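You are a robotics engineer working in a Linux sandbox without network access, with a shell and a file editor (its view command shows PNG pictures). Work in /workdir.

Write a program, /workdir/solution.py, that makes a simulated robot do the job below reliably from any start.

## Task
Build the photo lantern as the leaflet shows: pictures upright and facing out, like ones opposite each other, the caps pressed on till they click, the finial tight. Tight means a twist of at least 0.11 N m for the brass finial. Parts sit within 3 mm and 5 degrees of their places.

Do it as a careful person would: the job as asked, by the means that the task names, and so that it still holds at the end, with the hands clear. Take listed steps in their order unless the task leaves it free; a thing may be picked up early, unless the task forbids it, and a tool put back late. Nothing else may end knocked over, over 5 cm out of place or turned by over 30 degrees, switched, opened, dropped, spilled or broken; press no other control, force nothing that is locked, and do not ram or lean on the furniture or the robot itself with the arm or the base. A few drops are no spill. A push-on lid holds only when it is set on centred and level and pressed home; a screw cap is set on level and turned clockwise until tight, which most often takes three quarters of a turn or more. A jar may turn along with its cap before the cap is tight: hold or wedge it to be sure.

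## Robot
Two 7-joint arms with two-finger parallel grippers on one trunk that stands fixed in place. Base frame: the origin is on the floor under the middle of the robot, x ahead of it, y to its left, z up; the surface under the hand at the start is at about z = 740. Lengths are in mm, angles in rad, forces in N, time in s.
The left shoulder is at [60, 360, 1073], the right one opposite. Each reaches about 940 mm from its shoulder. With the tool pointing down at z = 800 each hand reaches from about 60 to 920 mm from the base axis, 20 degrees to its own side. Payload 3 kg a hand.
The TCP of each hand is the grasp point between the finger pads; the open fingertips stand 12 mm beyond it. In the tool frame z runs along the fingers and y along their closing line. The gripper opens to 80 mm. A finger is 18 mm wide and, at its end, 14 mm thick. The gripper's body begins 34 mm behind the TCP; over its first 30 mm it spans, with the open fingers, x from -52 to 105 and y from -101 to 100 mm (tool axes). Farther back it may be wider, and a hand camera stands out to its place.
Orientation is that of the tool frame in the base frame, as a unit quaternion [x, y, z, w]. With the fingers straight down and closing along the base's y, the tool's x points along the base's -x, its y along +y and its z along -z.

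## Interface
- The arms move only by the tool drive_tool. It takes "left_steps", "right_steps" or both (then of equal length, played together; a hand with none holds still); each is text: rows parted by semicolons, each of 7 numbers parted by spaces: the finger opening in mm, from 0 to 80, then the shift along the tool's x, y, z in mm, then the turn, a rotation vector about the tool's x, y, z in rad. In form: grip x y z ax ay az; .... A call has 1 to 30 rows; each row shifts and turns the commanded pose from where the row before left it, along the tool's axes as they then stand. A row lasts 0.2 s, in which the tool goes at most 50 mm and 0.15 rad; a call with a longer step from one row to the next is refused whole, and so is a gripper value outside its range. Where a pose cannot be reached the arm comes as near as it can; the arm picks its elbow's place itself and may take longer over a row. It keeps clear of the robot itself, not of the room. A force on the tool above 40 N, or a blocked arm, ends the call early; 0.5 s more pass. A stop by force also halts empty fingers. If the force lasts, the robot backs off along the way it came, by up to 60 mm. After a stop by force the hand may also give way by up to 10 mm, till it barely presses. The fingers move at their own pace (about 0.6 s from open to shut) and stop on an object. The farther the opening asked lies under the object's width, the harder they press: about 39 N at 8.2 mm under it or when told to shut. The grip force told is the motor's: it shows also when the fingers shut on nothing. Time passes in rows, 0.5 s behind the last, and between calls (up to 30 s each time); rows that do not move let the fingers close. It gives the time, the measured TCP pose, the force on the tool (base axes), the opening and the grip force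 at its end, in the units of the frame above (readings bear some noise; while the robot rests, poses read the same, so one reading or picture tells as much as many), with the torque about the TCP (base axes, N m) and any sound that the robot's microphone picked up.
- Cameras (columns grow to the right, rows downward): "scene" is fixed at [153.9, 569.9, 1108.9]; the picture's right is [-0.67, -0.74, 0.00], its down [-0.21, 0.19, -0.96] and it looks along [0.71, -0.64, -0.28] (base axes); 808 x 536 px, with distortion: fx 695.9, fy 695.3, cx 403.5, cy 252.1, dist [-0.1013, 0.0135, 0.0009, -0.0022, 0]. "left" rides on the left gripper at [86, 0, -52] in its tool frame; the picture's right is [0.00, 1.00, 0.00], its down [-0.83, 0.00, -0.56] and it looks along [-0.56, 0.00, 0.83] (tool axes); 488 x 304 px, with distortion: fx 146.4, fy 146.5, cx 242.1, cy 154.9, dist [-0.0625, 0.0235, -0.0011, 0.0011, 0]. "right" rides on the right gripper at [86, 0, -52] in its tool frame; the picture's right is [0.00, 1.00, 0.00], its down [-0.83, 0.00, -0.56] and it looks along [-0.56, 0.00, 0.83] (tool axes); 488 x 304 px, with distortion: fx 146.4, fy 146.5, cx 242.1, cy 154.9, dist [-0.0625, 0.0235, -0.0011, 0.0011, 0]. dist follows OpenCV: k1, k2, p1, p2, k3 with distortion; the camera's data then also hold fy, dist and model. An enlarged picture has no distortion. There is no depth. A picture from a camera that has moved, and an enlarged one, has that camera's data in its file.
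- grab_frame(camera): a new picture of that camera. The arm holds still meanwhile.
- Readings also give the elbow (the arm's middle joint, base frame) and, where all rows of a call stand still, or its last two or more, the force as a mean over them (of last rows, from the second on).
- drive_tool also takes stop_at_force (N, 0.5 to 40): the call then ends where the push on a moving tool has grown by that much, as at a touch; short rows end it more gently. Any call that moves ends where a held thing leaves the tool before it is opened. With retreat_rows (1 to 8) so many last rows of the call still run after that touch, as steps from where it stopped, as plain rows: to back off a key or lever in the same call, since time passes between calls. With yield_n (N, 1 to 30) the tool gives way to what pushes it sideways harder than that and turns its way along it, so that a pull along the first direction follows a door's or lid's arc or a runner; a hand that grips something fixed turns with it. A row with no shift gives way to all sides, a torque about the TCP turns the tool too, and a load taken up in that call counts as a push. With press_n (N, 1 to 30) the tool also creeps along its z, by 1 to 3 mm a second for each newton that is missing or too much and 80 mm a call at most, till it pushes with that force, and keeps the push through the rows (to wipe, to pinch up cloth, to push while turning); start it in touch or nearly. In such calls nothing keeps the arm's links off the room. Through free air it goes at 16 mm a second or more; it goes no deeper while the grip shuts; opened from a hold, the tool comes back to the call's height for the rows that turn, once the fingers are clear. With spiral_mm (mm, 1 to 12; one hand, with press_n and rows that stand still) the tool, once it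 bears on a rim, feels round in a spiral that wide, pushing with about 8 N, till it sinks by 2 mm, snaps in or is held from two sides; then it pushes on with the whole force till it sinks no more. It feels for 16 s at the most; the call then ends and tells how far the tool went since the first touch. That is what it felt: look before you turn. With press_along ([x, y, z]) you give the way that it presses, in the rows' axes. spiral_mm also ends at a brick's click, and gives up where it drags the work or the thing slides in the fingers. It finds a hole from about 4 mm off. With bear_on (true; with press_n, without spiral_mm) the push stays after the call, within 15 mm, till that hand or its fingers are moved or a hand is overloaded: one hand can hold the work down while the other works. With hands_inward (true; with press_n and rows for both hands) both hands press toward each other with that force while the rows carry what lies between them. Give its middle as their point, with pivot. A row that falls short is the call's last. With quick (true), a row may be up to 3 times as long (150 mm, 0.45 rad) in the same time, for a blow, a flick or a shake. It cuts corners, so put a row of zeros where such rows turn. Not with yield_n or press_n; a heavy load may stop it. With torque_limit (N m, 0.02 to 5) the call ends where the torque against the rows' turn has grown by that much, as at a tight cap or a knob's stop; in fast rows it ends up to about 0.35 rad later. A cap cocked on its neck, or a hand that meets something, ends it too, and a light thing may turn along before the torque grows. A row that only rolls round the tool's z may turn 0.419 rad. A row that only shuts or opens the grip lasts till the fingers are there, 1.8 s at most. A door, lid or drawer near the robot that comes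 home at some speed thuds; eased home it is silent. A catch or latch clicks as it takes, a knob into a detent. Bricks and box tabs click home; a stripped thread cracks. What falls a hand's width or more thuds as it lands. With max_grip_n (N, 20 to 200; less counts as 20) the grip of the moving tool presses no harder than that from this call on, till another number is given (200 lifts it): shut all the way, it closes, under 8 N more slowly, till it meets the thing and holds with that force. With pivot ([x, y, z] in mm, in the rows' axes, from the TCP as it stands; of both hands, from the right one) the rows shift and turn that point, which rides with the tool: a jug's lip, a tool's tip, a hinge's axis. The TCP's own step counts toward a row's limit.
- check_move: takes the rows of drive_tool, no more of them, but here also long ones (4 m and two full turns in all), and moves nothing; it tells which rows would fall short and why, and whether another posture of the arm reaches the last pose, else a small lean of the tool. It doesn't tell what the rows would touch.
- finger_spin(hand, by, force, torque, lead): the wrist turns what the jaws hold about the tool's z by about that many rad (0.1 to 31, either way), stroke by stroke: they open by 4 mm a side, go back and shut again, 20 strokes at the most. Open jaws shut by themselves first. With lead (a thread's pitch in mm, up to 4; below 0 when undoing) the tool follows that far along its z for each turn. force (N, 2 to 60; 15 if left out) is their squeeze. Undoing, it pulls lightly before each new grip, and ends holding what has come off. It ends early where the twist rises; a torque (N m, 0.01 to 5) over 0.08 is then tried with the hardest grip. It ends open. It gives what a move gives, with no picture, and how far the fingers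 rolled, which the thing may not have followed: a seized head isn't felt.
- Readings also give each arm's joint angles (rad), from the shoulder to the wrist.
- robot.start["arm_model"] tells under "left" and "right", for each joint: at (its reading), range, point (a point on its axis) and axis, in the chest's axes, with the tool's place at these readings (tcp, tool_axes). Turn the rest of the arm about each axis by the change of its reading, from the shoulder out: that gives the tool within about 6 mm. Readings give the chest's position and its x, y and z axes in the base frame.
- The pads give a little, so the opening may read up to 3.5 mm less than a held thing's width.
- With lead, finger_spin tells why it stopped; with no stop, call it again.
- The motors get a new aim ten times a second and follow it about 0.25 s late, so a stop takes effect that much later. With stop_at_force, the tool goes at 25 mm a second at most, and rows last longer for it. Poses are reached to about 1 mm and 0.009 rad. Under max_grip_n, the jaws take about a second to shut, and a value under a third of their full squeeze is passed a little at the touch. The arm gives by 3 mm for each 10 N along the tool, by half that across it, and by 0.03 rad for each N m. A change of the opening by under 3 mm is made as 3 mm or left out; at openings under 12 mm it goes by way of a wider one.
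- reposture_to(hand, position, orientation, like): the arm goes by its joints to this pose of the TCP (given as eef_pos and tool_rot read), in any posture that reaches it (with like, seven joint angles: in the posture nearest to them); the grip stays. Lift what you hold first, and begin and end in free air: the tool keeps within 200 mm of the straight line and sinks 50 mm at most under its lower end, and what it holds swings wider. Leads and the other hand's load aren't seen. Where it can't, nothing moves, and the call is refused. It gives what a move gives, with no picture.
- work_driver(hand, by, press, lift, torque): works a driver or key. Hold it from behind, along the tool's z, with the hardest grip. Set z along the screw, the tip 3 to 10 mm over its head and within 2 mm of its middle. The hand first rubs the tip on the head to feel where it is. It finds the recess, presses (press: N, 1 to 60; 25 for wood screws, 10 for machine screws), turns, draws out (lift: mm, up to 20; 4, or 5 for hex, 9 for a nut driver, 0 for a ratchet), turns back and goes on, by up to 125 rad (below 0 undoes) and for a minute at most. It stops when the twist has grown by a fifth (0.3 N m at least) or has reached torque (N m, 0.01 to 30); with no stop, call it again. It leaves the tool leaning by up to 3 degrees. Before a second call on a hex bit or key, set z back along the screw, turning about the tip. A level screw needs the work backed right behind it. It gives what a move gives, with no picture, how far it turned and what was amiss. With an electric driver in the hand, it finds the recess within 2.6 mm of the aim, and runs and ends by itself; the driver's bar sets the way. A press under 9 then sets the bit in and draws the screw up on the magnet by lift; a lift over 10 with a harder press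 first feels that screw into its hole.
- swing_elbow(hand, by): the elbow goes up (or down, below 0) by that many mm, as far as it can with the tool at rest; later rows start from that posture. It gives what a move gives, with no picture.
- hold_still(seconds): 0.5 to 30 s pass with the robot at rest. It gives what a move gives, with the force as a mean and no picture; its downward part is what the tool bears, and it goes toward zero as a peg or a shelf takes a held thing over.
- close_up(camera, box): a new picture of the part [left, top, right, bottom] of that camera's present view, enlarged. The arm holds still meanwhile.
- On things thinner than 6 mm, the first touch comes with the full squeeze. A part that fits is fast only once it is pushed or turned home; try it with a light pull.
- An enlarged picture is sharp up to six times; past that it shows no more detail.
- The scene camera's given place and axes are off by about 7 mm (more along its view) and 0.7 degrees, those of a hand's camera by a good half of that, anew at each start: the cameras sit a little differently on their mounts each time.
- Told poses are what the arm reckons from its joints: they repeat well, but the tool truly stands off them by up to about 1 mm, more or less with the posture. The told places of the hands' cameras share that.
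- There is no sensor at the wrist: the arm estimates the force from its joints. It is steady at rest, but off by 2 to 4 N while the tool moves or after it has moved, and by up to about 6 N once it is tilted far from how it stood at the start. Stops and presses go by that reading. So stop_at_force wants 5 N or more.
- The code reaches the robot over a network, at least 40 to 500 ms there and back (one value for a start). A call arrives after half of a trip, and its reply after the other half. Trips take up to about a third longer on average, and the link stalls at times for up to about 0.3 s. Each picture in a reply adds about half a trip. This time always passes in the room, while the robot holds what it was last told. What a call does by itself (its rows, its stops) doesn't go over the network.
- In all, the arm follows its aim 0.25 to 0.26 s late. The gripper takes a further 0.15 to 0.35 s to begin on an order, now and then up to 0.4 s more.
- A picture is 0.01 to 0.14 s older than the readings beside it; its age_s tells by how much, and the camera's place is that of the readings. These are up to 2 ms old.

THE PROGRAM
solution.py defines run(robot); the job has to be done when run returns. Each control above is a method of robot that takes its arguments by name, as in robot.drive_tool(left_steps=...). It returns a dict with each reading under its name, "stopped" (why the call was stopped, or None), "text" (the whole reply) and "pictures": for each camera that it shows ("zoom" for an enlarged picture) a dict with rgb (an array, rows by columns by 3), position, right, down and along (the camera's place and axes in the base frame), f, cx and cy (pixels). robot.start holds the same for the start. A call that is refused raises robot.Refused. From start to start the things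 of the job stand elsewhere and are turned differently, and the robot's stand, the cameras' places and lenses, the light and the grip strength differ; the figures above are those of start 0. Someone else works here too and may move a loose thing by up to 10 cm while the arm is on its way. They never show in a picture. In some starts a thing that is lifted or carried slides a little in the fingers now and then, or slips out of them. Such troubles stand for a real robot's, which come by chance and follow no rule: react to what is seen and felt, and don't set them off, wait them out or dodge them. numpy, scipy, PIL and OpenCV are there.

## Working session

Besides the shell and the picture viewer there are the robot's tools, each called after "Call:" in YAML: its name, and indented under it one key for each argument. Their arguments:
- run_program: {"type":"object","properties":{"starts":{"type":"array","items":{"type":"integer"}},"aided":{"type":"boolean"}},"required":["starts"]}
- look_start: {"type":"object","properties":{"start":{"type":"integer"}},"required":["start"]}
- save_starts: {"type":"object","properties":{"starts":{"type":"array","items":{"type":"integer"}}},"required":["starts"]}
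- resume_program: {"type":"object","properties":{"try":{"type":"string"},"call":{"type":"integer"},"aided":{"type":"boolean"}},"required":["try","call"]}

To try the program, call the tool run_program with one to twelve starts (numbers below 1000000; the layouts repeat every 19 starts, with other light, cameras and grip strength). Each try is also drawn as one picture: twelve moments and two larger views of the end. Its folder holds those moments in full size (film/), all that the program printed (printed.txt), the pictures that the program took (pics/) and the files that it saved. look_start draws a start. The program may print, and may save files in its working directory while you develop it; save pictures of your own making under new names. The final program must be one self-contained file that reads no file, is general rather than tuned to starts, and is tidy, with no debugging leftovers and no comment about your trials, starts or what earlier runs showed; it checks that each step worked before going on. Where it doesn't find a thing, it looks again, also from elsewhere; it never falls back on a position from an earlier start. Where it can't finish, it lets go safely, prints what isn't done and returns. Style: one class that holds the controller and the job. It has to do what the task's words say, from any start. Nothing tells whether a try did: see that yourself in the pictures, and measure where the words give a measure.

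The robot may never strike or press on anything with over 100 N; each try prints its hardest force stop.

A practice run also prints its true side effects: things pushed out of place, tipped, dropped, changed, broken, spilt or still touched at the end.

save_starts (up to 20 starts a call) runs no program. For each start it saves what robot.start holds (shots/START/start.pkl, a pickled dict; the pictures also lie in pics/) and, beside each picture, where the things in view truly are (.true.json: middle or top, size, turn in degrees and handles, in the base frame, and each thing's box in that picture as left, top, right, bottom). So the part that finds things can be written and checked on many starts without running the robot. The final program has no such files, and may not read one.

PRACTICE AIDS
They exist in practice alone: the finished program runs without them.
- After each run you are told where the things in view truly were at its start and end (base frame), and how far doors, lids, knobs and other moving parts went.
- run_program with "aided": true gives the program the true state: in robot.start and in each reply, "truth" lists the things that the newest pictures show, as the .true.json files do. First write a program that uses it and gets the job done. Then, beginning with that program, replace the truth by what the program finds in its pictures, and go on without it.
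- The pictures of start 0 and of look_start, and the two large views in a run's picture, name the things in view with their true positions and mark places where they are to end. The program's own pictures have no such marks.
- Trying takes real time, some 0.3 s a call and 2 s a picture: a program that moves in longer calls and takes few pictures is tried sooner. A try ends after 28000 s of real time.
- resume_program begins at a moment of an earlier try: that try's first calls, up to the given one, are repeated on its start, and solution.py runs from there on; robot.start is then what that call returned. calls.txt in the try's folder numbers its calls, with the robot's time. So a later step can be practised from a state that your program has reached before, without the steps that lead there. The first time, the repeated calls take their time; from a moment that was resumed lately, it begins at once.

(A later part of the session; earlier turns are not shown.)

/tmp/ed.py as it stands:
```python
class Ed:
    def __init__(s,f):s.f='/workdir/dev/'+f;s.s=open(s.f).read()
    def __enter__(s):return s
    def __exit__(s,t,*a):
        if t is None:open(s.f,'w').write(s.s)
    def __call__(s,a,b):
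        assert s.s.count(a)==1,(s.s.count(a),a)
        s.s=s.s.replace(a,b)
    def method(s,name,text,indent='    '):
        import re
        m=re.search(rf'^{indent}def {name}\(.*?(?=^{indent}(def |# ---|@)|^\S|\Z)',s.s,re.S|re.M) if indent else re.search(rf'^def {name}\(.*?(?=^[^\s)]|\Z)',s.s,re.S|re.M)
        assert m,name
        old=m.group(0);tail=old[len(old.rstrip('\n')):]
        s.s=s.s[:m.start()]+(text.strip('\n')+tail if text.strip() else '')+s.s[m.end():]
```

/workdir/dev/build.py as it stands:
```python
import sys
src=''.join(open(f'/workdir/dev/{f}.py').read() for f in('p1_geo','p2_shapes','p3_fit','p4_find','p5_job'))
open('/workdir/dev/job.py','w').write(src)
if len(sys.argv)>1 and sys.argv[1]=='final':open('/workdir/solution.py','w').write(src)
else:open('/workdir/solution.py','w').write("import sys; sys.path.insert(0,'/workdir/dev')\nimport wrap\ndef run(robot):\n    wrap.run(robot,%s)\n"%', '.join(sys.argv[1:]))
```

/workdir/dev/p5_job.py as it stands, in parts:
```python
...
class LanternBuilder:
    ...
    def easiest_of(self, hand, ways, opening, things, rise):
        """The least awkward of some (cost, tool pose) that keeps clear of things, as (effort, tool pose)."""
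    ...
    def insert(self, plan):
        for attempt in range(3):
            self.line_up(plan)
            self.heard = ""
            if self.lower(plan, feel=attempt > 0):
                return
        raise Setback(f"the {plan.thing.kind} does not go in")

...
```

```bash
cd /workdir/dev && rm -rf bak2 && mkdir bak2 && cp p?_*.py bak2/ && cat wrap.py && cat /tmp/t4.py && cat sum.sh around.sh && ls /tmp/*.drops && ls /workdir/runs | tail -30
```

```text
import os;os.environ['OMP_NUM_THREADS']=os.environ['OPENBLAS_NUM_THREADS']='1'
import pickle,time,os,sys,traceback,inspect,importlib.util,glob
spec=importlib.util.spec_from_file_location('job','/workdir/dev/job.py');job=importlib.util.module_from_spec(spec);spec.loader.exec_module(job)
globals().update({k:v for k,v in vars(job).items() if not k.startswith('__') and k!='run'})
np.set_printoptions(precision=2,suppress=True,linewidth=200)
def draw(view,items,name=''):
    im=view.rgb[:,:,::-1].astype(np.uint8).copy()
    for s,T in items:
        sc=scan_edges(Record(view=view,shape=s.shape,T=T,moves=[],others=s.others),{},.5)
        if sc is None:continue
        for p,t in zip(sc.pixels,sc.outer):cv2.circle(im,tuple(np.rint(p*8).astype(int)),6,(0,255,0) if t else (255,0,255),-1,cv2.LINE_AA,3)
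    im=cv2.resize(im,(488,308),interpolation=cv2.INTER_AREA) if im.shape[1]>500 else im
    cv2.putText(im,name,(3,14),0,.5,(0,255,255),1);return im
class Proxy:
    def __init__(s,r,n=0):s._r=r;s.n=n;s.start=r.start;s.Refused=r.Refused;s.f=open('log.txt','a');s.t0=time.time();s.truth=None;s.rec=None
    def record(s,name,k,r):
        if isinstance(s._r,Replay):return
        if s.rec is None:
            p=f'/workdir/rec/{time.time():.0f}_{os.getpid()}.pkl';s.rec=open(p,'wb');open('rec.txt','w').write(p);pickle.dump(dict(s.start),s.rec)
        pickle.dump((s.n,name,k,r),s.rec);s.rec.flush()
    def log(s,*a):print(*a,file=s.f,flush=True)
    def __getattr__(s,name):
        def f(**k):
            r=getattr(s._r,name)(**k);s.n+=1;s.record(name,k,r)
            if r.get('truth'):s.truth=r['truth']
            if name in('close_up','grab_frame'):return r
            h=k.get('hand') or ('left' if 'left_steps' in k else 'right' if 'right_steps' in k else None)
            who='<'.join(x.function for x in inspect.stack(0)[1:7] if x.function not in('call','drive','go','run','build','f','advance','put_in','main'))
            o={a:b for a,b in k.items() if not a.endswith('_steps') and a not in('hand','press_along')}
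            if h and h+'_eef_pos' in r:
                s.log(f"#{s.n} t{r['t']} {h[0]} {who} n{k.get(h+'_steps','').count(';')+1} {o or ''} p{r[h+'_eef_pos']} F{r[h+'_wrist_force']} Mz{r[h+'_ft_torque'][2]} w{r[h+'_width']}/{r[h+'_grip_force']} q{r[h+'_joint angles'][3]:.2f},{r[h+'_joint angles'][6]:.2f}".replace(', ',','),(r['stopped'] or '')[:90],{a[:60]:b for a,b in r.items() if not a.startswith(('left_','right_','chest','left j','right j','stopped')) and a not in('t','text','stopped','pictures','truth')} or '')
                if name!='drive_tool' or (r['stopped'] and 'as was asked' not in r['stopped']) or 'press_n' in k:s.log('    TEXT',' | '.join(l for l in r['text'].split('\n') if not l.startswith(('left_','right_','chest','t:','truth','left joints','right joints'))))
            elif name!='hold_still':s.log(f'#{s.n} {name} {who}',r['text'][:600])
            return r
        return f
class Dev(job.LanternBuilder):
    nfit=0
    def log(s,*a):s.robot.log(*a)
    def judge(s,sightings,values):
        sup=super().judge(sightings,values);st=[x.function for x in inspect.stack(0)[1:4]]
        if 'find' in st or 'pin_down' in st or 'make_out' in st or 'make_out_pane' in st:return sup
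        if 'find_base' in st:s.log(f'  base? {sup:.2f}',moved(sightings[0],values)[:2,3]);return sup
        s.nfit+=1;V={}
        for x in sightings:V.setdefault(id(x.view),[]).append(x)
        ims=[draw(L[0].view,[(x,moved(x,values)) for x in L],f'{s.nfit} {st[0]}<{st[1]} '+' '.join(f'{x.share:.2f}' for x in L)) for L in list(V.values())[:6]]
        os.makedirs('fits',exist_ok=True);cv2.imwrite(f'fits/{s.nfit:04d}.jpg',np.hstack([cv2.resize(i,(488,308)) for i in ims]),[1,88])
        s.log(f'  fit{s.nfit} {st[0]}<{st[1]} {sup:.2f}',' '.join(f'{x.view.camera[0]}{x.share:.2f}/{x.count}' for x in sightings[:15]),' '.join(f'{k}={v*[1,1,1,1e3,1e3,1e3]}' for k,v in values.items() if v.any()))
        return sup
    def take_stock(s,*a,**k):
        r=super().take_stock(*a,**k)
        s.log('STOCK',' '.join(f"{t.kind}({t.T[0,3]:.0f},{t.T[1,3]:.0f},{t.T[2,3]:.0f},{yaw_of(t.T)/DEG:.0f}|{getattr(t,'merit',0):.2f})" for t in s.things if t.kind!='board'));return r
    def choose(s,kind):
        t0=time.time();p=super().choose(kind);h=p.hand;T=p.thing.T@p.take
        s.log(f'PLAN {kind} {h.name} cost {p.cost:.1f} from {p.thing.T[:3,3]} seat {p.seat[:3,3]} tilt {math.asin(-p.grip[2,0])/DEG:.0f} spot {p.grip[:3,3]} yaw {s.twist(h,T)[0]/DEG:.0f}>{s.twist(h,p.put)[0]/DEG:.0f} stretch {s.stretch(h,T):.0f} {s.stretch(h,p.put):.0f} lean {math.asin(T[2,1])/DEG:.0f} ({time.time()-t0:.1f}s)');return p
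    def make_out_pane(s,*a):return s.make_out(*a)
    def make_out(s,g,views):
        kind,at=g.kind,middle_of(g);t0=time.time();pickle.dump((g,at,views,s.things,s.table,s.greys,s.handled),open(f'look{s.robot.n}.pkl','wb'));t=(super().make_out_pane if kind in PANES else super().make_out)(g,views)
        if t:T,sup=s.locate(t,views,1,.02,lean=.01,unseen=50)
        s.log('MADE OUT',kind,'at',at,'call',s.robot.n,t and f'{t.kind} {middle_of(t)} face {-t.T[:3,0]} lean {lean_of(t.T)/DEG:.0f} head {math.atan2(t.T[1,2],t.T[0,2])/DEG:.0f} sup {sup:.2f} fit{s.nfit}',f'{time.time()-t0:.0f}s');return t
    def plan_for_pane(s,thing):return s.plan_setting_up(thing)
    def plan_setting_up(s,thing):
        if hasattr(s.robot,'start'):pickle.dump({k:v for k,v in vars(s).items() if k not in('robot','state')},open(f'setup{s.robot.n}.pkl','wb'))
        t0=time.time();p=(super().plan_for_pane if thing.kind in PANES else super().plan_setting_up)(thing);h=p.hand;T=thing.T@p.take;P=p.put;tl=lambda T:f'yaw {s.twist(h,T)[0]/DEG:.0f} tilt {math.asin(-T[2,0])/DEG:.0f} at {T[:3,3]} str {s.stretch(h,T):.0f} bend {s.bend(h,T)/DEG:.0f}'
        s.log(f'SETUP {thing.kind} {h.name} cost {p.cost:.1f} {tl(T)} > {tl(P)} lean {lean_of(p.origin)/DEG:.0f} {p.host and p.host.kind} ({time.time()-t0:.0f}s)');return p
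    def note_aim(s,hand,aim):
        T=s.tool(hand);super().note_aim(hand,aim);s.log('    aim',np.round(T[:3,3]-aim[:3,3],1),np.rint(turn_of(T@inv(aim))*1e3),f'{hand.doubt[0,0]**.5:.2f}')
    def off_seat(s,plan,T):
        r=super().off_seat(plan,T);w=inspect.stack(0)[1].function
        if getattr(s,'_l',None)!=r:s.log(f'  off<{w} {r[0]:.2f} {r[1]:.2f} {r[2]*1e3:.1f}')
        s._l=r;return r
    nset=0;skip=()
    def report(s,text):
        s.log('REPORT',text,'| call',s.robot.n);s.nset+=1
        if s.drops is None or 'Setback' not in text:print(text)
        if s.drops is not None and s.nset>=4 and 'Setback' in text:
            k=next(kind for kind in STEPS if s.lacking(kind));s.skip=(*s.skip,k);s.nset=0;s.log('GIVEUP',k);print('gave up',k)
    def drag(s,t,shift):
        s.log('WAY',t[0].kind,shift);return super().drag(t,shift)
    def advance(s,kind):
        d={k:v for k,v in vars(s).items() if k!='robot'};d['state']={k:v for k,v in s.state.items() if k!='pictures'}
        pickle.dump(d,open(f'state{s.robot.n}.pkl','wb'));s.log(f'==== {kind} call {s.robot.n} real {time.time()-s.robot.t0:.0f} cpu {time.process_time():.0f}')
        super().advance(kind);s.nset=0
    drops=None;until=None
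    def drive(s,hand,rows,**o):
        while s.drops and s.drops[0][0] in s.skip:s.drops.pop(0)
        if s.drops and hand.load and hand.load.kind==s.drops[0][0] and hand.plan.host is s.base and [x.function for x in inspect.stack(0)[2:4]]==['travel','line_up']:
            kind,skip,f=s.drops[0]
            if len(rows)<5:pass
            elif skip:s.drops[0]=(kind,skip-1,f)
            else:
                s.drops.pop(0);k=max(1,int(f*(len(rows)-2)));s.log('DROP',kind,k,'of',len(rows))
                text=';'.join(' '.join(f'{v:.6f}' for v in(0 if i<k-1 else min(80,KIT[kind].width+12),*r)) for i,r in enumerate(rows[:min(k+2,30)]+[STILL]*2)[:30]) if 0 else ';'.join(' '.join(f'{v:.6f}' for v in(0 if i<k-1 else min(80,KIT[kind].width+12),*r)) for i,r in enumerate((rows[:k+1]+[STILL]*2)[:30]))
                s.call('drive_tool',**{hand.name+'_steps':text});s.forget_aim(hand);hand.grip=min(80,KIT[kind].width+12);rows=[STILL]
        return super().drive(hand,rows,**o)
    def lacking(s,kind):
        if kind in s.skip:return 0
        if s.until and STEPS.index(kind)>STEPS.index(s.until):return 0
        return super().lacking(kind)
    resumed=False
    def get_ready(s):
        if s.resumed:s.resumed=False;return
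        super().get_ready()
    def back_off(s):
        if not s.resumed:super().back_off()
def run(robot,resume=None,n=0,fn=None):
    if resume:
        b=Dev.__new__(Dev);vars(b).update(pickle.load(open(glob.glob(f'/workdir/runs/{resume}/state{n}.pkl')[0],'rb')));b.robot=Proxy(robot,n);b.resumed=True;[b.forget_aim(h) for h in b.hands if not hasattr(h,'aim')];[setattr(t,'T',pose(t.T[:3,3],turn_of(t.T))) for t in b.things]
    else:b=Dev(Proxy(robot))
    try:
        if fn and fn.endswith('.drops'):
            c=eval(open(fn).read());c=c.get(int(os.getcwd().split('start')[-1].split('/')[0]),c.get(0)) if not resume else c['r']
            b.drops,b.until=list(c[0]),c[1];b.build()
        elif fn:
            g=dict(globals());exec(open(fn).read(),g);g['main'](b)
        else:b.build()
    except Exception:
        b.log(traceback.format_exc());print(traceback.format_exc()[-500:])
    b.log(f'END real {time.time()-b.robot.t0:.0f} cpu {time.process_time():.0f}')

class End(Exception):pass
class Replay:
    replay=True;Refused=KeyError
    def __init__(s,run,n):
        s.f=open(open(glob.glob(f'/workdir/runs/{run}/rec.txt')[0]).read(),'rb');s.start=pickle.load(s.f);s.n=n;s.last=10**9
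    def __getattr__(s,name):
        def f(**k):
            while True:
                try:n,nm,kk,r=pickle.load(s.f)
                except EOFError:raise End()
                if n>s.n:break
            s.n=n
            if nm!=name or n>s.last:raise End(f'{n} {nm} {name}')
            return r
        return f
def replay(run,n,cls=None,last=10**9):
    os.makedirs('/workdir/runs/rep',exist_ok=True);os.system('rm -rf /workdir/runs/rep/*');os.chdir('/workdir/runs/rep');cls=cls or Dev;R=Replay(run,n);R.last=last
    if n:
        b=cls.__new__(cls);vars(b).update(pickle.load(open(glob.glob(f'/workdir/runs/{run}/state{n}.pkl')[0],'rb')));b.robot=Proxy(R,n);b.resumed=True
    else:b=cls(Proxy(R))
    try:b.build()
    except End as e:print('END',e)
    except job.Setback as e:print('Setback',e)
    return b
import sys;sys.path.insert(0,'/workdir/dev')
from wrap import *
class L:
    n=0
    def log(s,*a):print('   ',*a,flush=True)
for f in sorted(glob.glob('/workdir/runs/'+sys.argv[1]+'.pkl')):
    b=Dev.__new__(Dev);vars(b).update(pickle.load(open(f,'rb')));b.robot=L()
    for t in [t for t in b.loose(*RESTS) if has_fallen(t) and KIT[t.kind].waist]:
        print(f[14:],t.kind,middle_of(t).round(),round(lean_of(t.T)/DEG),'head',round(math.atan2(t.T[1,2],t.T[0,2])/DEG))
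        try:b.plan_setting_up(t)
        except job.Setback as e:print('   ',e)
#!/bin/bash
# sum.sh RUN [N]
for d in /workdir/runs/$1*; do echo "--- $(basename $d)"; grep -E "^(DROP|MADE OUT|SETUP|REPORT|WAY|END|Traceback|GIVEUP)" $d/log.txt | sed -E 's/([0-9]{3})\.[0-9]* /\1 /g; s/\.[0-9]* *\]/]/g; s/ +/ /g; s/REPORT Setback: //; s/MADE OUT/SAW/; s/ str [0-9]+ bend [0-9]+//g; s/ face \[[^]]*\]//; s/ \([0-9]+s\)//; s/ [0-9]+s$//; s/\| call /#/; s/call /#/' | cut -c1-170 | head -${2:-40}; done
#!/bin/bash
# around.sh RUN PATTERN BEFORE AFTER [COUNT]
grep -v "    aim" $(ls -d /workdir/runs/$1* | head -1)/log.txt | grep -v "base?" | sed -E "s/\{'stops so far[^}]*\}//; s/ Mz[-0-9.]+//; s/the force on the tool changed by as much.*/TOUCH/; s/ +/ /g" | grep -m ${5:-1} -B$3 -A$4 -E "$2" | cut -c1-${W:-200}
/tmp/x.drops
027_start118
028_start0
028_start104
028_start15
028_start5
029_start1
029_start101
029_start102
029_start104
029_start106
029_start112
029_start116
029_start117
029_start119
029_start15
030_start15
031_start15
032_start101
032_start104
032_start106
032_start116
032_start119
032_start15
033_start101
033_start104
033_start106
033_start116
033_start119
033_start15
rep
```

```bash
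cd /workdir/dev && cat > /tmp/e.py <<'EOF'
import sys;sys.path.insert(0,'/tmp')
from ed import Ed
with Ed('p5_job.py') as e:
    e("""                if cost + 3 < best.cost:
                    cost = self.easiest_of(hand, [(cost, take)], opening, self.things, 30)[0]
""","""                if cost + 3 >= best.cost:
                    break
                cost = self.easiest_of(hand, [(cost, take)], opening, self.things, 30)[0]
""")
EOF
python3 /tmp/e.py && python3 build.py && ls /workdir/runs/03[23]*/setup*.pkl | wc -l; ./sum.sh 033 60 | grep -E "^---|SETUP|no grip" | cut -c1-160; time python3 /tmp/t4.py '033_start106/setup*'
```

```text
58
--- 033_start101
no grip reaches the fallen hills. #709
no grip reaches the fallen hills. #735
no grip reaches the fallen hills. #763
no grip reaches the fallen hills. #791
SETUP cap right cost 12.5 yaw 89 tilt 20 at [ 735 -107 754] > yaw 90 tilt -55 at [ 620 -320 755] lean 11 None
SETUP cap right cost 10.2 yaw 56 tilt -55 at [ 595 -356 755] > yaw -60 tilt 30 at [ 620 -320 756] lean 2 None
SETUP cap right cost 12.1 yaw 56 tilt -45 at [ 595 -356 755] > yaw -60 tilt 30 at [ 620 -320 756] lean 12 None
SETUP cap right cost 11.5 yaw 34 tilt 25 at [ 614 -329 755] > yaw 90 tilt -55 at [ 620 -320 755] lean 8 None
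SETUP cap right cost 32.2 yaw 59 tilt -10 at [ 611 -335 754] > yaw 60 tilt -5 at [ 620 -320 754] lean 91 None
SETUP cap right cost 12.3 yaw 60 tilt 20 at [ 615 -316 755] > yaw 90 tilt -55 at [ 620 -320 755] lean 14 None
SETUP cap right cost 20.3 yaw 60 tilt 20 at [ 615 -316 755] > yaw 90 tilt -55 at [ 620 -320 755] lean 14 None
SETUP cap right cost 28.1 yaw 60 tilt 20 at [ 615 -316 755 ] > yaw 90 tilt -55 at [ 620 -320 755] lean 14 None
--- 033_start104
no grip reaches the fallen tube. #172
no grip reaches the fallen tube. #210
no grip reaches the fallen tube. #250
SETUP cap left cost 11.5 yaw -151 tilt 30 at [ 567 -181 755] > yaw -120 tilt -55 at [660 220 755] lean 4 None
no grip reaches the fallen roof. #951
no grip reaches the fallen roof. #977
--- 033_start106
no grip reaches the fallen post. #518
no grip reaches the fallen post. #560
no grip reaches the fallen post. #600
no grip reaches the fallen post. #640
SETUP cap left cost 32.1 yaw -31 tilt 15 at [554 99.43 755 ] > yaw -60 tilt 10 at [660 220 755] lean 92 None
SETUP cap right cost 53.5 yaw 80 tilt -40 at [708 149 760] > yaw 120 tilt -40 at [ 620 -280 760] lean 88 None
SETUP cap left cost 32.0 yaw -61 tilt 15 at [659 220 755] > yaw -60 tilt 10 at [660 220 755] lean 92 None
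SETUP cap right cost 53.5 yaw 81 tilt -40 at [708 149 760] > yaw 120 tilt -40 at [ 620 -280 760] lean 88 None
SETUP cap left cost 32.1 yaw -61 tilt 10 at [658 221 754] > yaw -60 tilt 5 at [660 220 754] lean 92 None
SETUP cap right cost 9.8 yaw 166 tilt -55 at [585 151 756] > yaw 90 tilt 30 at [ 620 -280 756] lean 4 None
--- 033_start116
SETUP tube left cost 44.2 yaw -69 tilt 0 at [733 218 768] > yaw -60 tilt 0 at [620 240 768] lean 90 None
SETUP tube left cost 44.2 yaw -70 tilt 0 at [733 218 768] > yaw -60 tilt 0 at [620 240 768] lean 90 None
SETUP tube left cost 44.2 yaw -70 tilt 0 at [733 218 768] > yaw -60 tilt 0 at [620 240 768] lean 90 None
SETUP cap left cost 10.6 yaw -70 tilt 30 at [720 137 755] > yaw -120 tilt -55 at [660 280 755] lean 2 None
--- 033_start119
SETUP dog left cost 37.7 yaw -7 tilt 1 at [790 210 776 ] > yaw 60 tilt 0 at [620 280 754] lean 90 None
SETUP dog left cost 7.0 yaw -120 tilt -50 at [603 252 756] > yaw -7 tilt 40 at [820 204 824 ] lean 90 rack
--- 033_start15
no grip reaches the cap. #981
no grip reaches the cap. #1009
no grip reaches the cap. #1031
no grip reaches the cap. #1057
033_start106/setup1061.pkl cap [553. 100. 748.] 87 head -31
    SETUP cap left cost 32.1 yaw -31 tilt 15 at [554.6   99.43 755.3 ] str 444 bend 1 > yaw -60 tilt 10 at [660.   220.   755.23] str 520 bend 0 lean 92 None (2s)
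033_start106/setup1061.pkl cap [707. 146. 749.] 88 head 80
    SETUP cap right cost 53.6 yaw 155 tilt -40 at [707.47 146.59 757.02] str 705 bend 0 > yaw 120 tilt -40 at [ 620.   -280.    756.32] str 471 bend 0 lean 88 None (4s)
033_start106/setup1084.pkl cap [707. 146. 749.] 88 head 80
    SETUP cap right cost 53.6 yaw 155 tilt -40 at [707.47 146.59 757.02] str 705 bend 0 > yaw 120 tilt -40 at [ 620.   -280.    756.32] str 471 bend 0 lean 88 None (4s)
033_start106/setup1084.pkl cap [659. 222. 748.] 87 head -60
    SETUP cap left cost 31.9 yaw -60 tilt 15 at [659.82 220.35 755.59] str 511 bend 0 > yaw -60 tilt 10 at [660.   220.   755.23] str 520 bend 0 lean 92 None (2s)
033_start106/setup1130.pkl cap [659. 221. 748.] 87 head -61
    SETUP cap left cost 32.0 yaw -61 tilt 15 at [659.73 220.24 755.22] str 511 bend 0 > yaw -60 tilt 10 at [660.   220.   755.23] str 520 bend 0 lean 92 None (1s)
033_start106/setup1130.pkl cap [707. 146. 748.] 88 head 81
    SETUP cap right cost 53.6 yaw 156 tilt -40 at [707.55 146.46 756.8 ] str 704 bend 0 > yaw 120 tilt -40 at [ 620.   -280.    756.32] str 471 bend 0 lean 88 None (4s)
033_start106/setup1148.pkl cap [707. 146. 748.] 88 head 81
    SETUP cap right cost 53.6 yaw 156 tilt -40 at [707.55 146.46 756.8 ] str 704 bend 0 > yaw 120 tilt -40 at [ 620.   -280.    756.32] str 471 bend 0 lean 88 None (4s)
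033_start106/setup1148.pkl cap [658. 223. 748.] 87 head -62
    SETUP cap left cost 32.1 yaw -62 tilt 15 at [658.47 221.5  755.21] str 511 bend 0 > yaw -60 tilt 10 at [660.   220.   755.23] str 520 bend 0 lean 92 None (2s)
033_start106/setup1194.pkl cap [658. 223. 748.] 87 head -61
    SETUP cap left cost 32.1 yaw -61 tilt 10 at [658.42 221.46 754.77] str 519 bend 0 > yaw -60 tilt 5 at [660.   220.   754.23] str 529 bend 0 lean 92 None (2s)
033_start106/setup1194.pkl cap [707. 146. 748.] 87 head 80
    SETUP cap right cost 54.0 yaw 155 tilt -40 at [707.65 146.51 756.57] str 705 bend 0 > yaw 120 tilt -40 at [ 620.   -280.    756.32] str 471 bend 0 lean 87 None (4s)
033_start106/setup1233.pkl cap [587. 151. 749.] 89 head 166
    SETUP cap right cost 9.8 yaw 166 tilt -55 at [585.7  151.41 756.54] str 610 bend 0 > yaw 90 tilt 30 at [ 620.   -280.    756.18] str 491 bend 0 lean 4 None (2s)
033_start106/setup1233.pkl cap [708. 146. 748.] 87 head 81
    SETUP cap right cost 53.6 yaw 156 tilt -40 at [707.76 146.44 756.76] str 704 bend 0 > yaw 120 tilt -40 at [ 620.   -280.    756.32] str 471 bend 0 lean 87 None (4s)
033_start106/setup518.pkl post [812. -63. 750.] 90 head 162
    no grip reaches the fallen post
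033_start106/setup560.pkl post [812. -63. 750.] 90 head -18
    no grip reaches the fallen post
033_start106/setup600.pkl post [812. -63. 750.] 90 head 162
    no grip reaches the fallen post
033_start106/setup640.pkl post [812. -63. 749.] 90 head 162
    no grip reaches the fallen post
real	0m40.008s
user	0m37.996s
sys	0m1.766s
```

```bash
cd /workdir/dev && ./sum.sh 033_start101 80 | tail -42 | cut -c1-150
```

```text
WAY base [-19.05 11. 0]
no standing frame is to be seen. #889
SAW frame at [ 682 -294 744] #927 None
SAW frame at [ 734 -112 744] #936 frame [ 722 -111 771] lean 29 head 73 sup 0.91 fit116
DROP cap 8 of 11
the cap has slipped out. #985
the cap is not in the lantern. #1009
SAW cap at [ 731 -106 747 ] #1032 cap [ 735 -105 747] lean 86 head -91 sup 0.75 fit132
SAW cap at [591 81.31 747] #1041 cap [591 81.52 747] lean 0 head 148 sup 0.76 fit132
SETUP cap right cost 12.5 yaw 89 tilt 20 at [ 735 -107 754] > yaw 90 tilt -55 at [ 620 -320 755] lean 11 None
SAW cap at [ 620 -326 758] #1182 None
SAW cap at [ 594 -358 747] #1204 cap [ 595 -357 747] lean 87 head 56 sup 0.73 fit153
SETUP cap right cost 10.2 yaw 56 tilt -55 at [ 595 -356 755] > yaw -60 tilt 30 at [ 620 -320 756] lean 2 None
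the hand does not get down to the cap. #1209
SAW cap at [ 593 -359 747 ] #1233 cap [ 595 -358 747] lean 87 head 56 sup 0.73 fit156
SETUP cap right cost 12.1 yaw 56 tilt -45 at [ 595 -356 755] > yaw -60 tilt 30 at [ 620 -320 756] lean 12 None
SAW cap at [ 623 -325 759] #1253 cap [ 615 -328 747] lean 88 head -146 sup 0.72 fit158
SETUP cap right cost 11.5 yaw 34 tilt 25 at [ 614 -329 755] > yaw 90 tilt -55 at [ 620 -320 755] lean 8 None
SAW cap at [ 620 -327 759] #1273 cap [ 612 -334 747] lean 86 head -121 sup 0.71 fit160
SETUP cap right cost 32.2 yaw 59 tilt -10 at [ 611 -335 754] > yaw 60 tilt -5 at [ 620 -320 754] lean 91 None
SAW cap at [ 620 -318 755] #1292 cap [ 616 -315 747] lean 89 head -120 sup 0.70 fit162
SETUP cap right cost 12.3 yaw 60 tilt 20 at [ 615 -316 755] > yaw 90 tilt -55 at [ 620 -320 755] lean 14 None
the hand does not get down to the cap. #1297
SAW cap at [ 615 -315 747 ] #1321 cap [ 615 -315 747 ] lean 89 head -120 sup 0.70 fit165
SETUP cap right cost 20.3 yaw 60 tilt 20 at [ 615 -316 755] > yaw 90 tilt -55 at [ 620 -320 755] lean 14 None
the hand does not get down to the cap. #1326
SAW cap at [ 615 -315 747 ] #1350 cap [ 615 -315 747] lean 89 head -120 sup 0.70 fit168
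SETUP cap right cost 28.1 yaw 60 tilt 20 at [ 615 -316 755 ] > yaw 90 tilt -55 at [ 620 -320 755] lean 14 None
the hand does not get down to the cap. #1355
GIVEUP cap
SAW roof at [ 721 -174 766] #1385 roof [ 721 -173 766 ] lean 0 head 117 sup 0.77 fit171
DROP finial 5 of 11
the finial has slipped out. #1428
SAW finial at [644 -49.59 753] #1456 finial [643 -42.28 749] lean 117 head 104 sup 0.78 fit182
SETUP finial right cost 43.6 yaw 104 tilt 25 at [644 -46.73 756] > yaw 90 tilt 30 at [ 660 -220 756] lean 112 None
SAW finial at [ 661 -214 751] #1478 finial [ 661 -212 749] lean 117 head 90 sup 0.79 fit184
SETUP finial right cost 19.0 yaw -90 tilt 30 at [ 661 -217 756] > yaw 120 tilt -55 at [ 660 -220 755] lean 32 None
SAW finial at [ 664 -226 766] #1504 finial [ 659 -216 753] lean 0 head -47 sup 0.72 fit186
the hand does not get down to the finial. #1509
the hand does not get down to the finial. #1532
REPORT The lantern is built. #1590
END real 3489 cpu 700
```

```bash
cd /workdir/dev && W=200 ./around.sh 033_start101 "SETUP cap right cost 12.5" 0 22; echo ....; W=200 ./around.sh 033_start101 "SETUP cap right cost 12.3" 0 9;  echo ....; W=200 ./around.sh 033_start101 "does not get down to the finial" 9 0
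```

```text
SETUP cap right cost 12.5 yaw 89 tilt 20 at [ 735.45 -107.21 754.79] str 624 bend 0 > yaw 90 tilt -55 at [ 620. -320. 755.77] str 542 bend 0 lean 11 None (2s)
#1162 t2010.4 l travel<park n14 p[467.9,328.9,1240.6] F[-1.5,-0.2,-0.4] w0.0/18.5 q2.11,0.15 
#1163 t2014.3 r travel<reach_for n15 p[735.4,-107.2,907.9] F[-0.7,0.4,-1.2] w28.5/0.0 q1.58,-1.46 
 fit152 locate<follow 0.97 r0.97/62 thing=[-0.07 -0.38 -0.02 -0. 0. 3.93]
#1165 t2017.2 r reach_for<grasp n7 p[735.7,-106.6,777.6] F[-0.1,-0.4,-2.0] w28.5/0.0 q1.52,-1.53 
 fit153 locate<follow 0.92 r0.97/62 r0.90/122 thing=[ 0.06 -0.35 0.82 0. -0. -0.89]
#1167 t2019.7 r reach_for<grasp n2 {'stop_at_force': 9} p[734.3,-107.7,756.1] F[0.3,1.3,-0.9] w28.5/0.0 q1.51,-1.55 
#1168 t2021.6 r set_grip<grasp<take n2 p[734.3,-107.8,756.2] F[0.3,1.5,-0.7] w14.1/23.3 q1.51,-1.55 
#1169 t2023.9 r take<set_up n7 p[734.9,-107.7,776.5] F[0.1,1.4,-2.0] w14.1/23.0 q1.53,-1.54 
#1170 t2029.4 r travel<set_down n23 p[620.6,-320.5,909.5] F[-0.3,-2.2,0.0] w14.1/23.2 q1.97,-0.78 
#1171 t2030.6 r raise_elbow<travel<set_down<set_up n1 {'by': 100} p[620.6,-320.5,909.7] F[-0.3,-2.1,0.1] w14.1/23.1 q1.97,-0.78 {'right hand out of reach, approached as far as the arm can': 'row 1'}
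 TEXT right hand out of reach, approached as far as the arm can: row 1
#1172 t2031.9 r raise_elbow<travel<set_down n2 p[620.6,-320.5,909.6] F[-0.4,-2.0,0.0] w14.1/22.8 q1.97,-0.78 
#1173 t2034.6 r set_down<set_up n9 p[620.2,-319.7,768.5] F[-0.6,-2.7,1.4] w14.1/23.0 q1.88,-0.64 
#1174 t2036.8 r set_down<set_up n8 {'stop_at_force': 7} p[620.4,-319.5,762.3] F[-0.7,-3.0,2.2] w14.1/22.7 q1.87,-0.63 stopped in row 7 (right hand): TOUCH
#1175 t2038.4 r set_grip<let_go<set_down n2 p[620.4,-319.5,762.3] F[-0.8,-2.9,1.7] w28.9/0.0 q1.87,-0.63 
#1176 t2040.3 r let_go<set_down n5 p[619.7,-320.2,791.8] F[-1.5,-3.0,-0.1] w28.9/0.0 q1.90,-0.65 
#1177 t2046.8 r travel<examine n28 p[600.2,-304.2,906.1] F[-1.4,-0.1,0.4] w79.4/0.0 q2.24,0.78 
#1179 t2050.5 r travel<examine n11 p[592.9,-338.5,906.2] F[-0.9,0.5,-2.2] w79.4/0.1 q2.28,-0.45 
#1181 t2054.2 r travel<examine n11 p[622.5,-356.1,905.9] F[-1.6,-0.7,-0.6] w79.4/0.1 q2.17,-1.69 
MADE OUT cap at [ 620.41 -326.4 758.99] call 1182 None 10s
#1183 t2069.9 r travel<park n24 p[600.3,-319.5,1139.7] F[0.8,-0.6,-1.7] w79.4/0.1 q1.96,0.09 
#1184 t2072.8 l travel<survey n10 p[620.0,190.2,1030.5] F[-2.7,1.1,0.2] w80.2/0.2 q2.16,0.37 
....
SETUP cap right cost 12.3 yaw 60 tilt 20 at [ 615.45 -316.45 755.53] str 454 bend 0 > yaw 90 tilt -55 at [ 620. -320. 755.77] str 542 bend 0 lean 14 None (1s)
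#1293 t2312.9 r travel<reach_for n9 p[614.8,-316.5,908.1] F[0.0,0.2,-1.8] w28.5/0.1 q2.29,-1.55 
 fit163 locate<follow 0.98 r0.98/61 thing=[-0.38 0.12 -0. 0. -0. 0.27]
#1295 t2315.9 r reach_for<grasp n7 p[614.7,-316.4,776.8] F[-0.2,0.0,-0.9] w28.5/0.0 q2.20,-1.85 
 fit164 locate<follow 0.96 r0.97/61 r0.96/123 thing=[-0.17 -0.24 0.44 0. -0. -3.4 ]
#1297 t2318.6 r reach_for<grasp n2 {'stop_at_force': 9} p[615.5,-317.0,760.7] F[-0.7,0.7,0.1] w28.5/0.1 q2.17,-1.89 stopped in row 2 (right hand): TOUCH
REPORT Setback: the hand does not get down to the cap. | call 1297
#1298 t2320.7 r back_off<back_off n6 p[614.5,-316.3,780.5] F[-0.7,-0.1,-1.6] w28.5/0.0 q2.20,-1.85 
#1299 t2323.4 r back_off<back_off n9 p[614.8,-317.0,908.5] F[-0.8,0.6,-2.9] w28.5/0.0 q2.29,-1.54 
#1300 t2326.7 r travel<park n12 p[600.3,-320.3,1140.2] F[-1.6,-1.4,-1.4] w28.5/0.0 q1.96,0.08 
....
#1501 t2752.0 r travel<examine n11 p[639.2,-242.7,935.1] F[-1.3,-0.7,-1.0] w79.8/0.0 q2.05,-0.39 
#1503 t2755.7 r travel<examine n11 p[671.3,-255.5,935.4] F[-1.2,-0.9,-0.6] w79.8/0.1 q1.93,-1.59 
MADE OUT finial at [ 664.58 -226.23 766.24] call 1504 finial [ 659.22 -216.47 753.17] face [-1. -0. 0.] lean 0 head -47 sup 0.72 fit186 7s
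PLAN finial right cost 4.9 from [ 659.2 -216.46 740.02] seat [ 0. 0. 158.] tilt 0 spot [ 0. 0. 13.5] yaw 60>77 stretch 540 672 lean 0 (0.0s)
#1505 t2766.1 r travel<reach_for n12 p[659.2,-216.3,935.6] F[0.7,-0.5,-0.8] w37.6/0.0 q1.95,-0.81 
 fit187 locate<follow 0.77 r0.77/71 thing=[-0.18 -0.17 -0.03 -0. 0. 0. ]
#1507 t2769.1 r reach_for<grasp n7 p[659.5,-215.6,787.9] F[-0.6,-1.8,0.7] w37.6/0.0 q1.94,-0.81 
 fit188 locate<follow 0.76 r0.51/71 r0.90/123 thing=[ 0.19 0.64 0.17 -0. -0. 0. ]
#1509 t2772.1 r reach_for<grasp n3 {'stop_at_force': 9} p[659.2,-216.3,760.3] F[-0.2,-1.0,0.6] w37.6/0.0 q1.93,-0.81 stopped in row 3 (right hand): TOUCH
REPORT Setback: the hand does not get down to the finial. | call 1509
```

```bash
cd /workdir && ls runs/033_start101/ | grep -v pkl | head; ls runs/033_start101/film | head -20; ls runs/033_start101/pics | tail -3
```

```text
calls.txt
film
film.png
fits
log.txt
pics
printed.txt
rec.txt
solution.py
00_0s.png
01_47s.png
02_131s.png
03_243s.png
04_486s.png
05_763s.png
06_1046s.png
07_1291s.png
08_1782s.png
09_2215s.png
10_2888s.png
11_3110s.png
997_zoom.png
999_zoom.json
999_zoom.png
```

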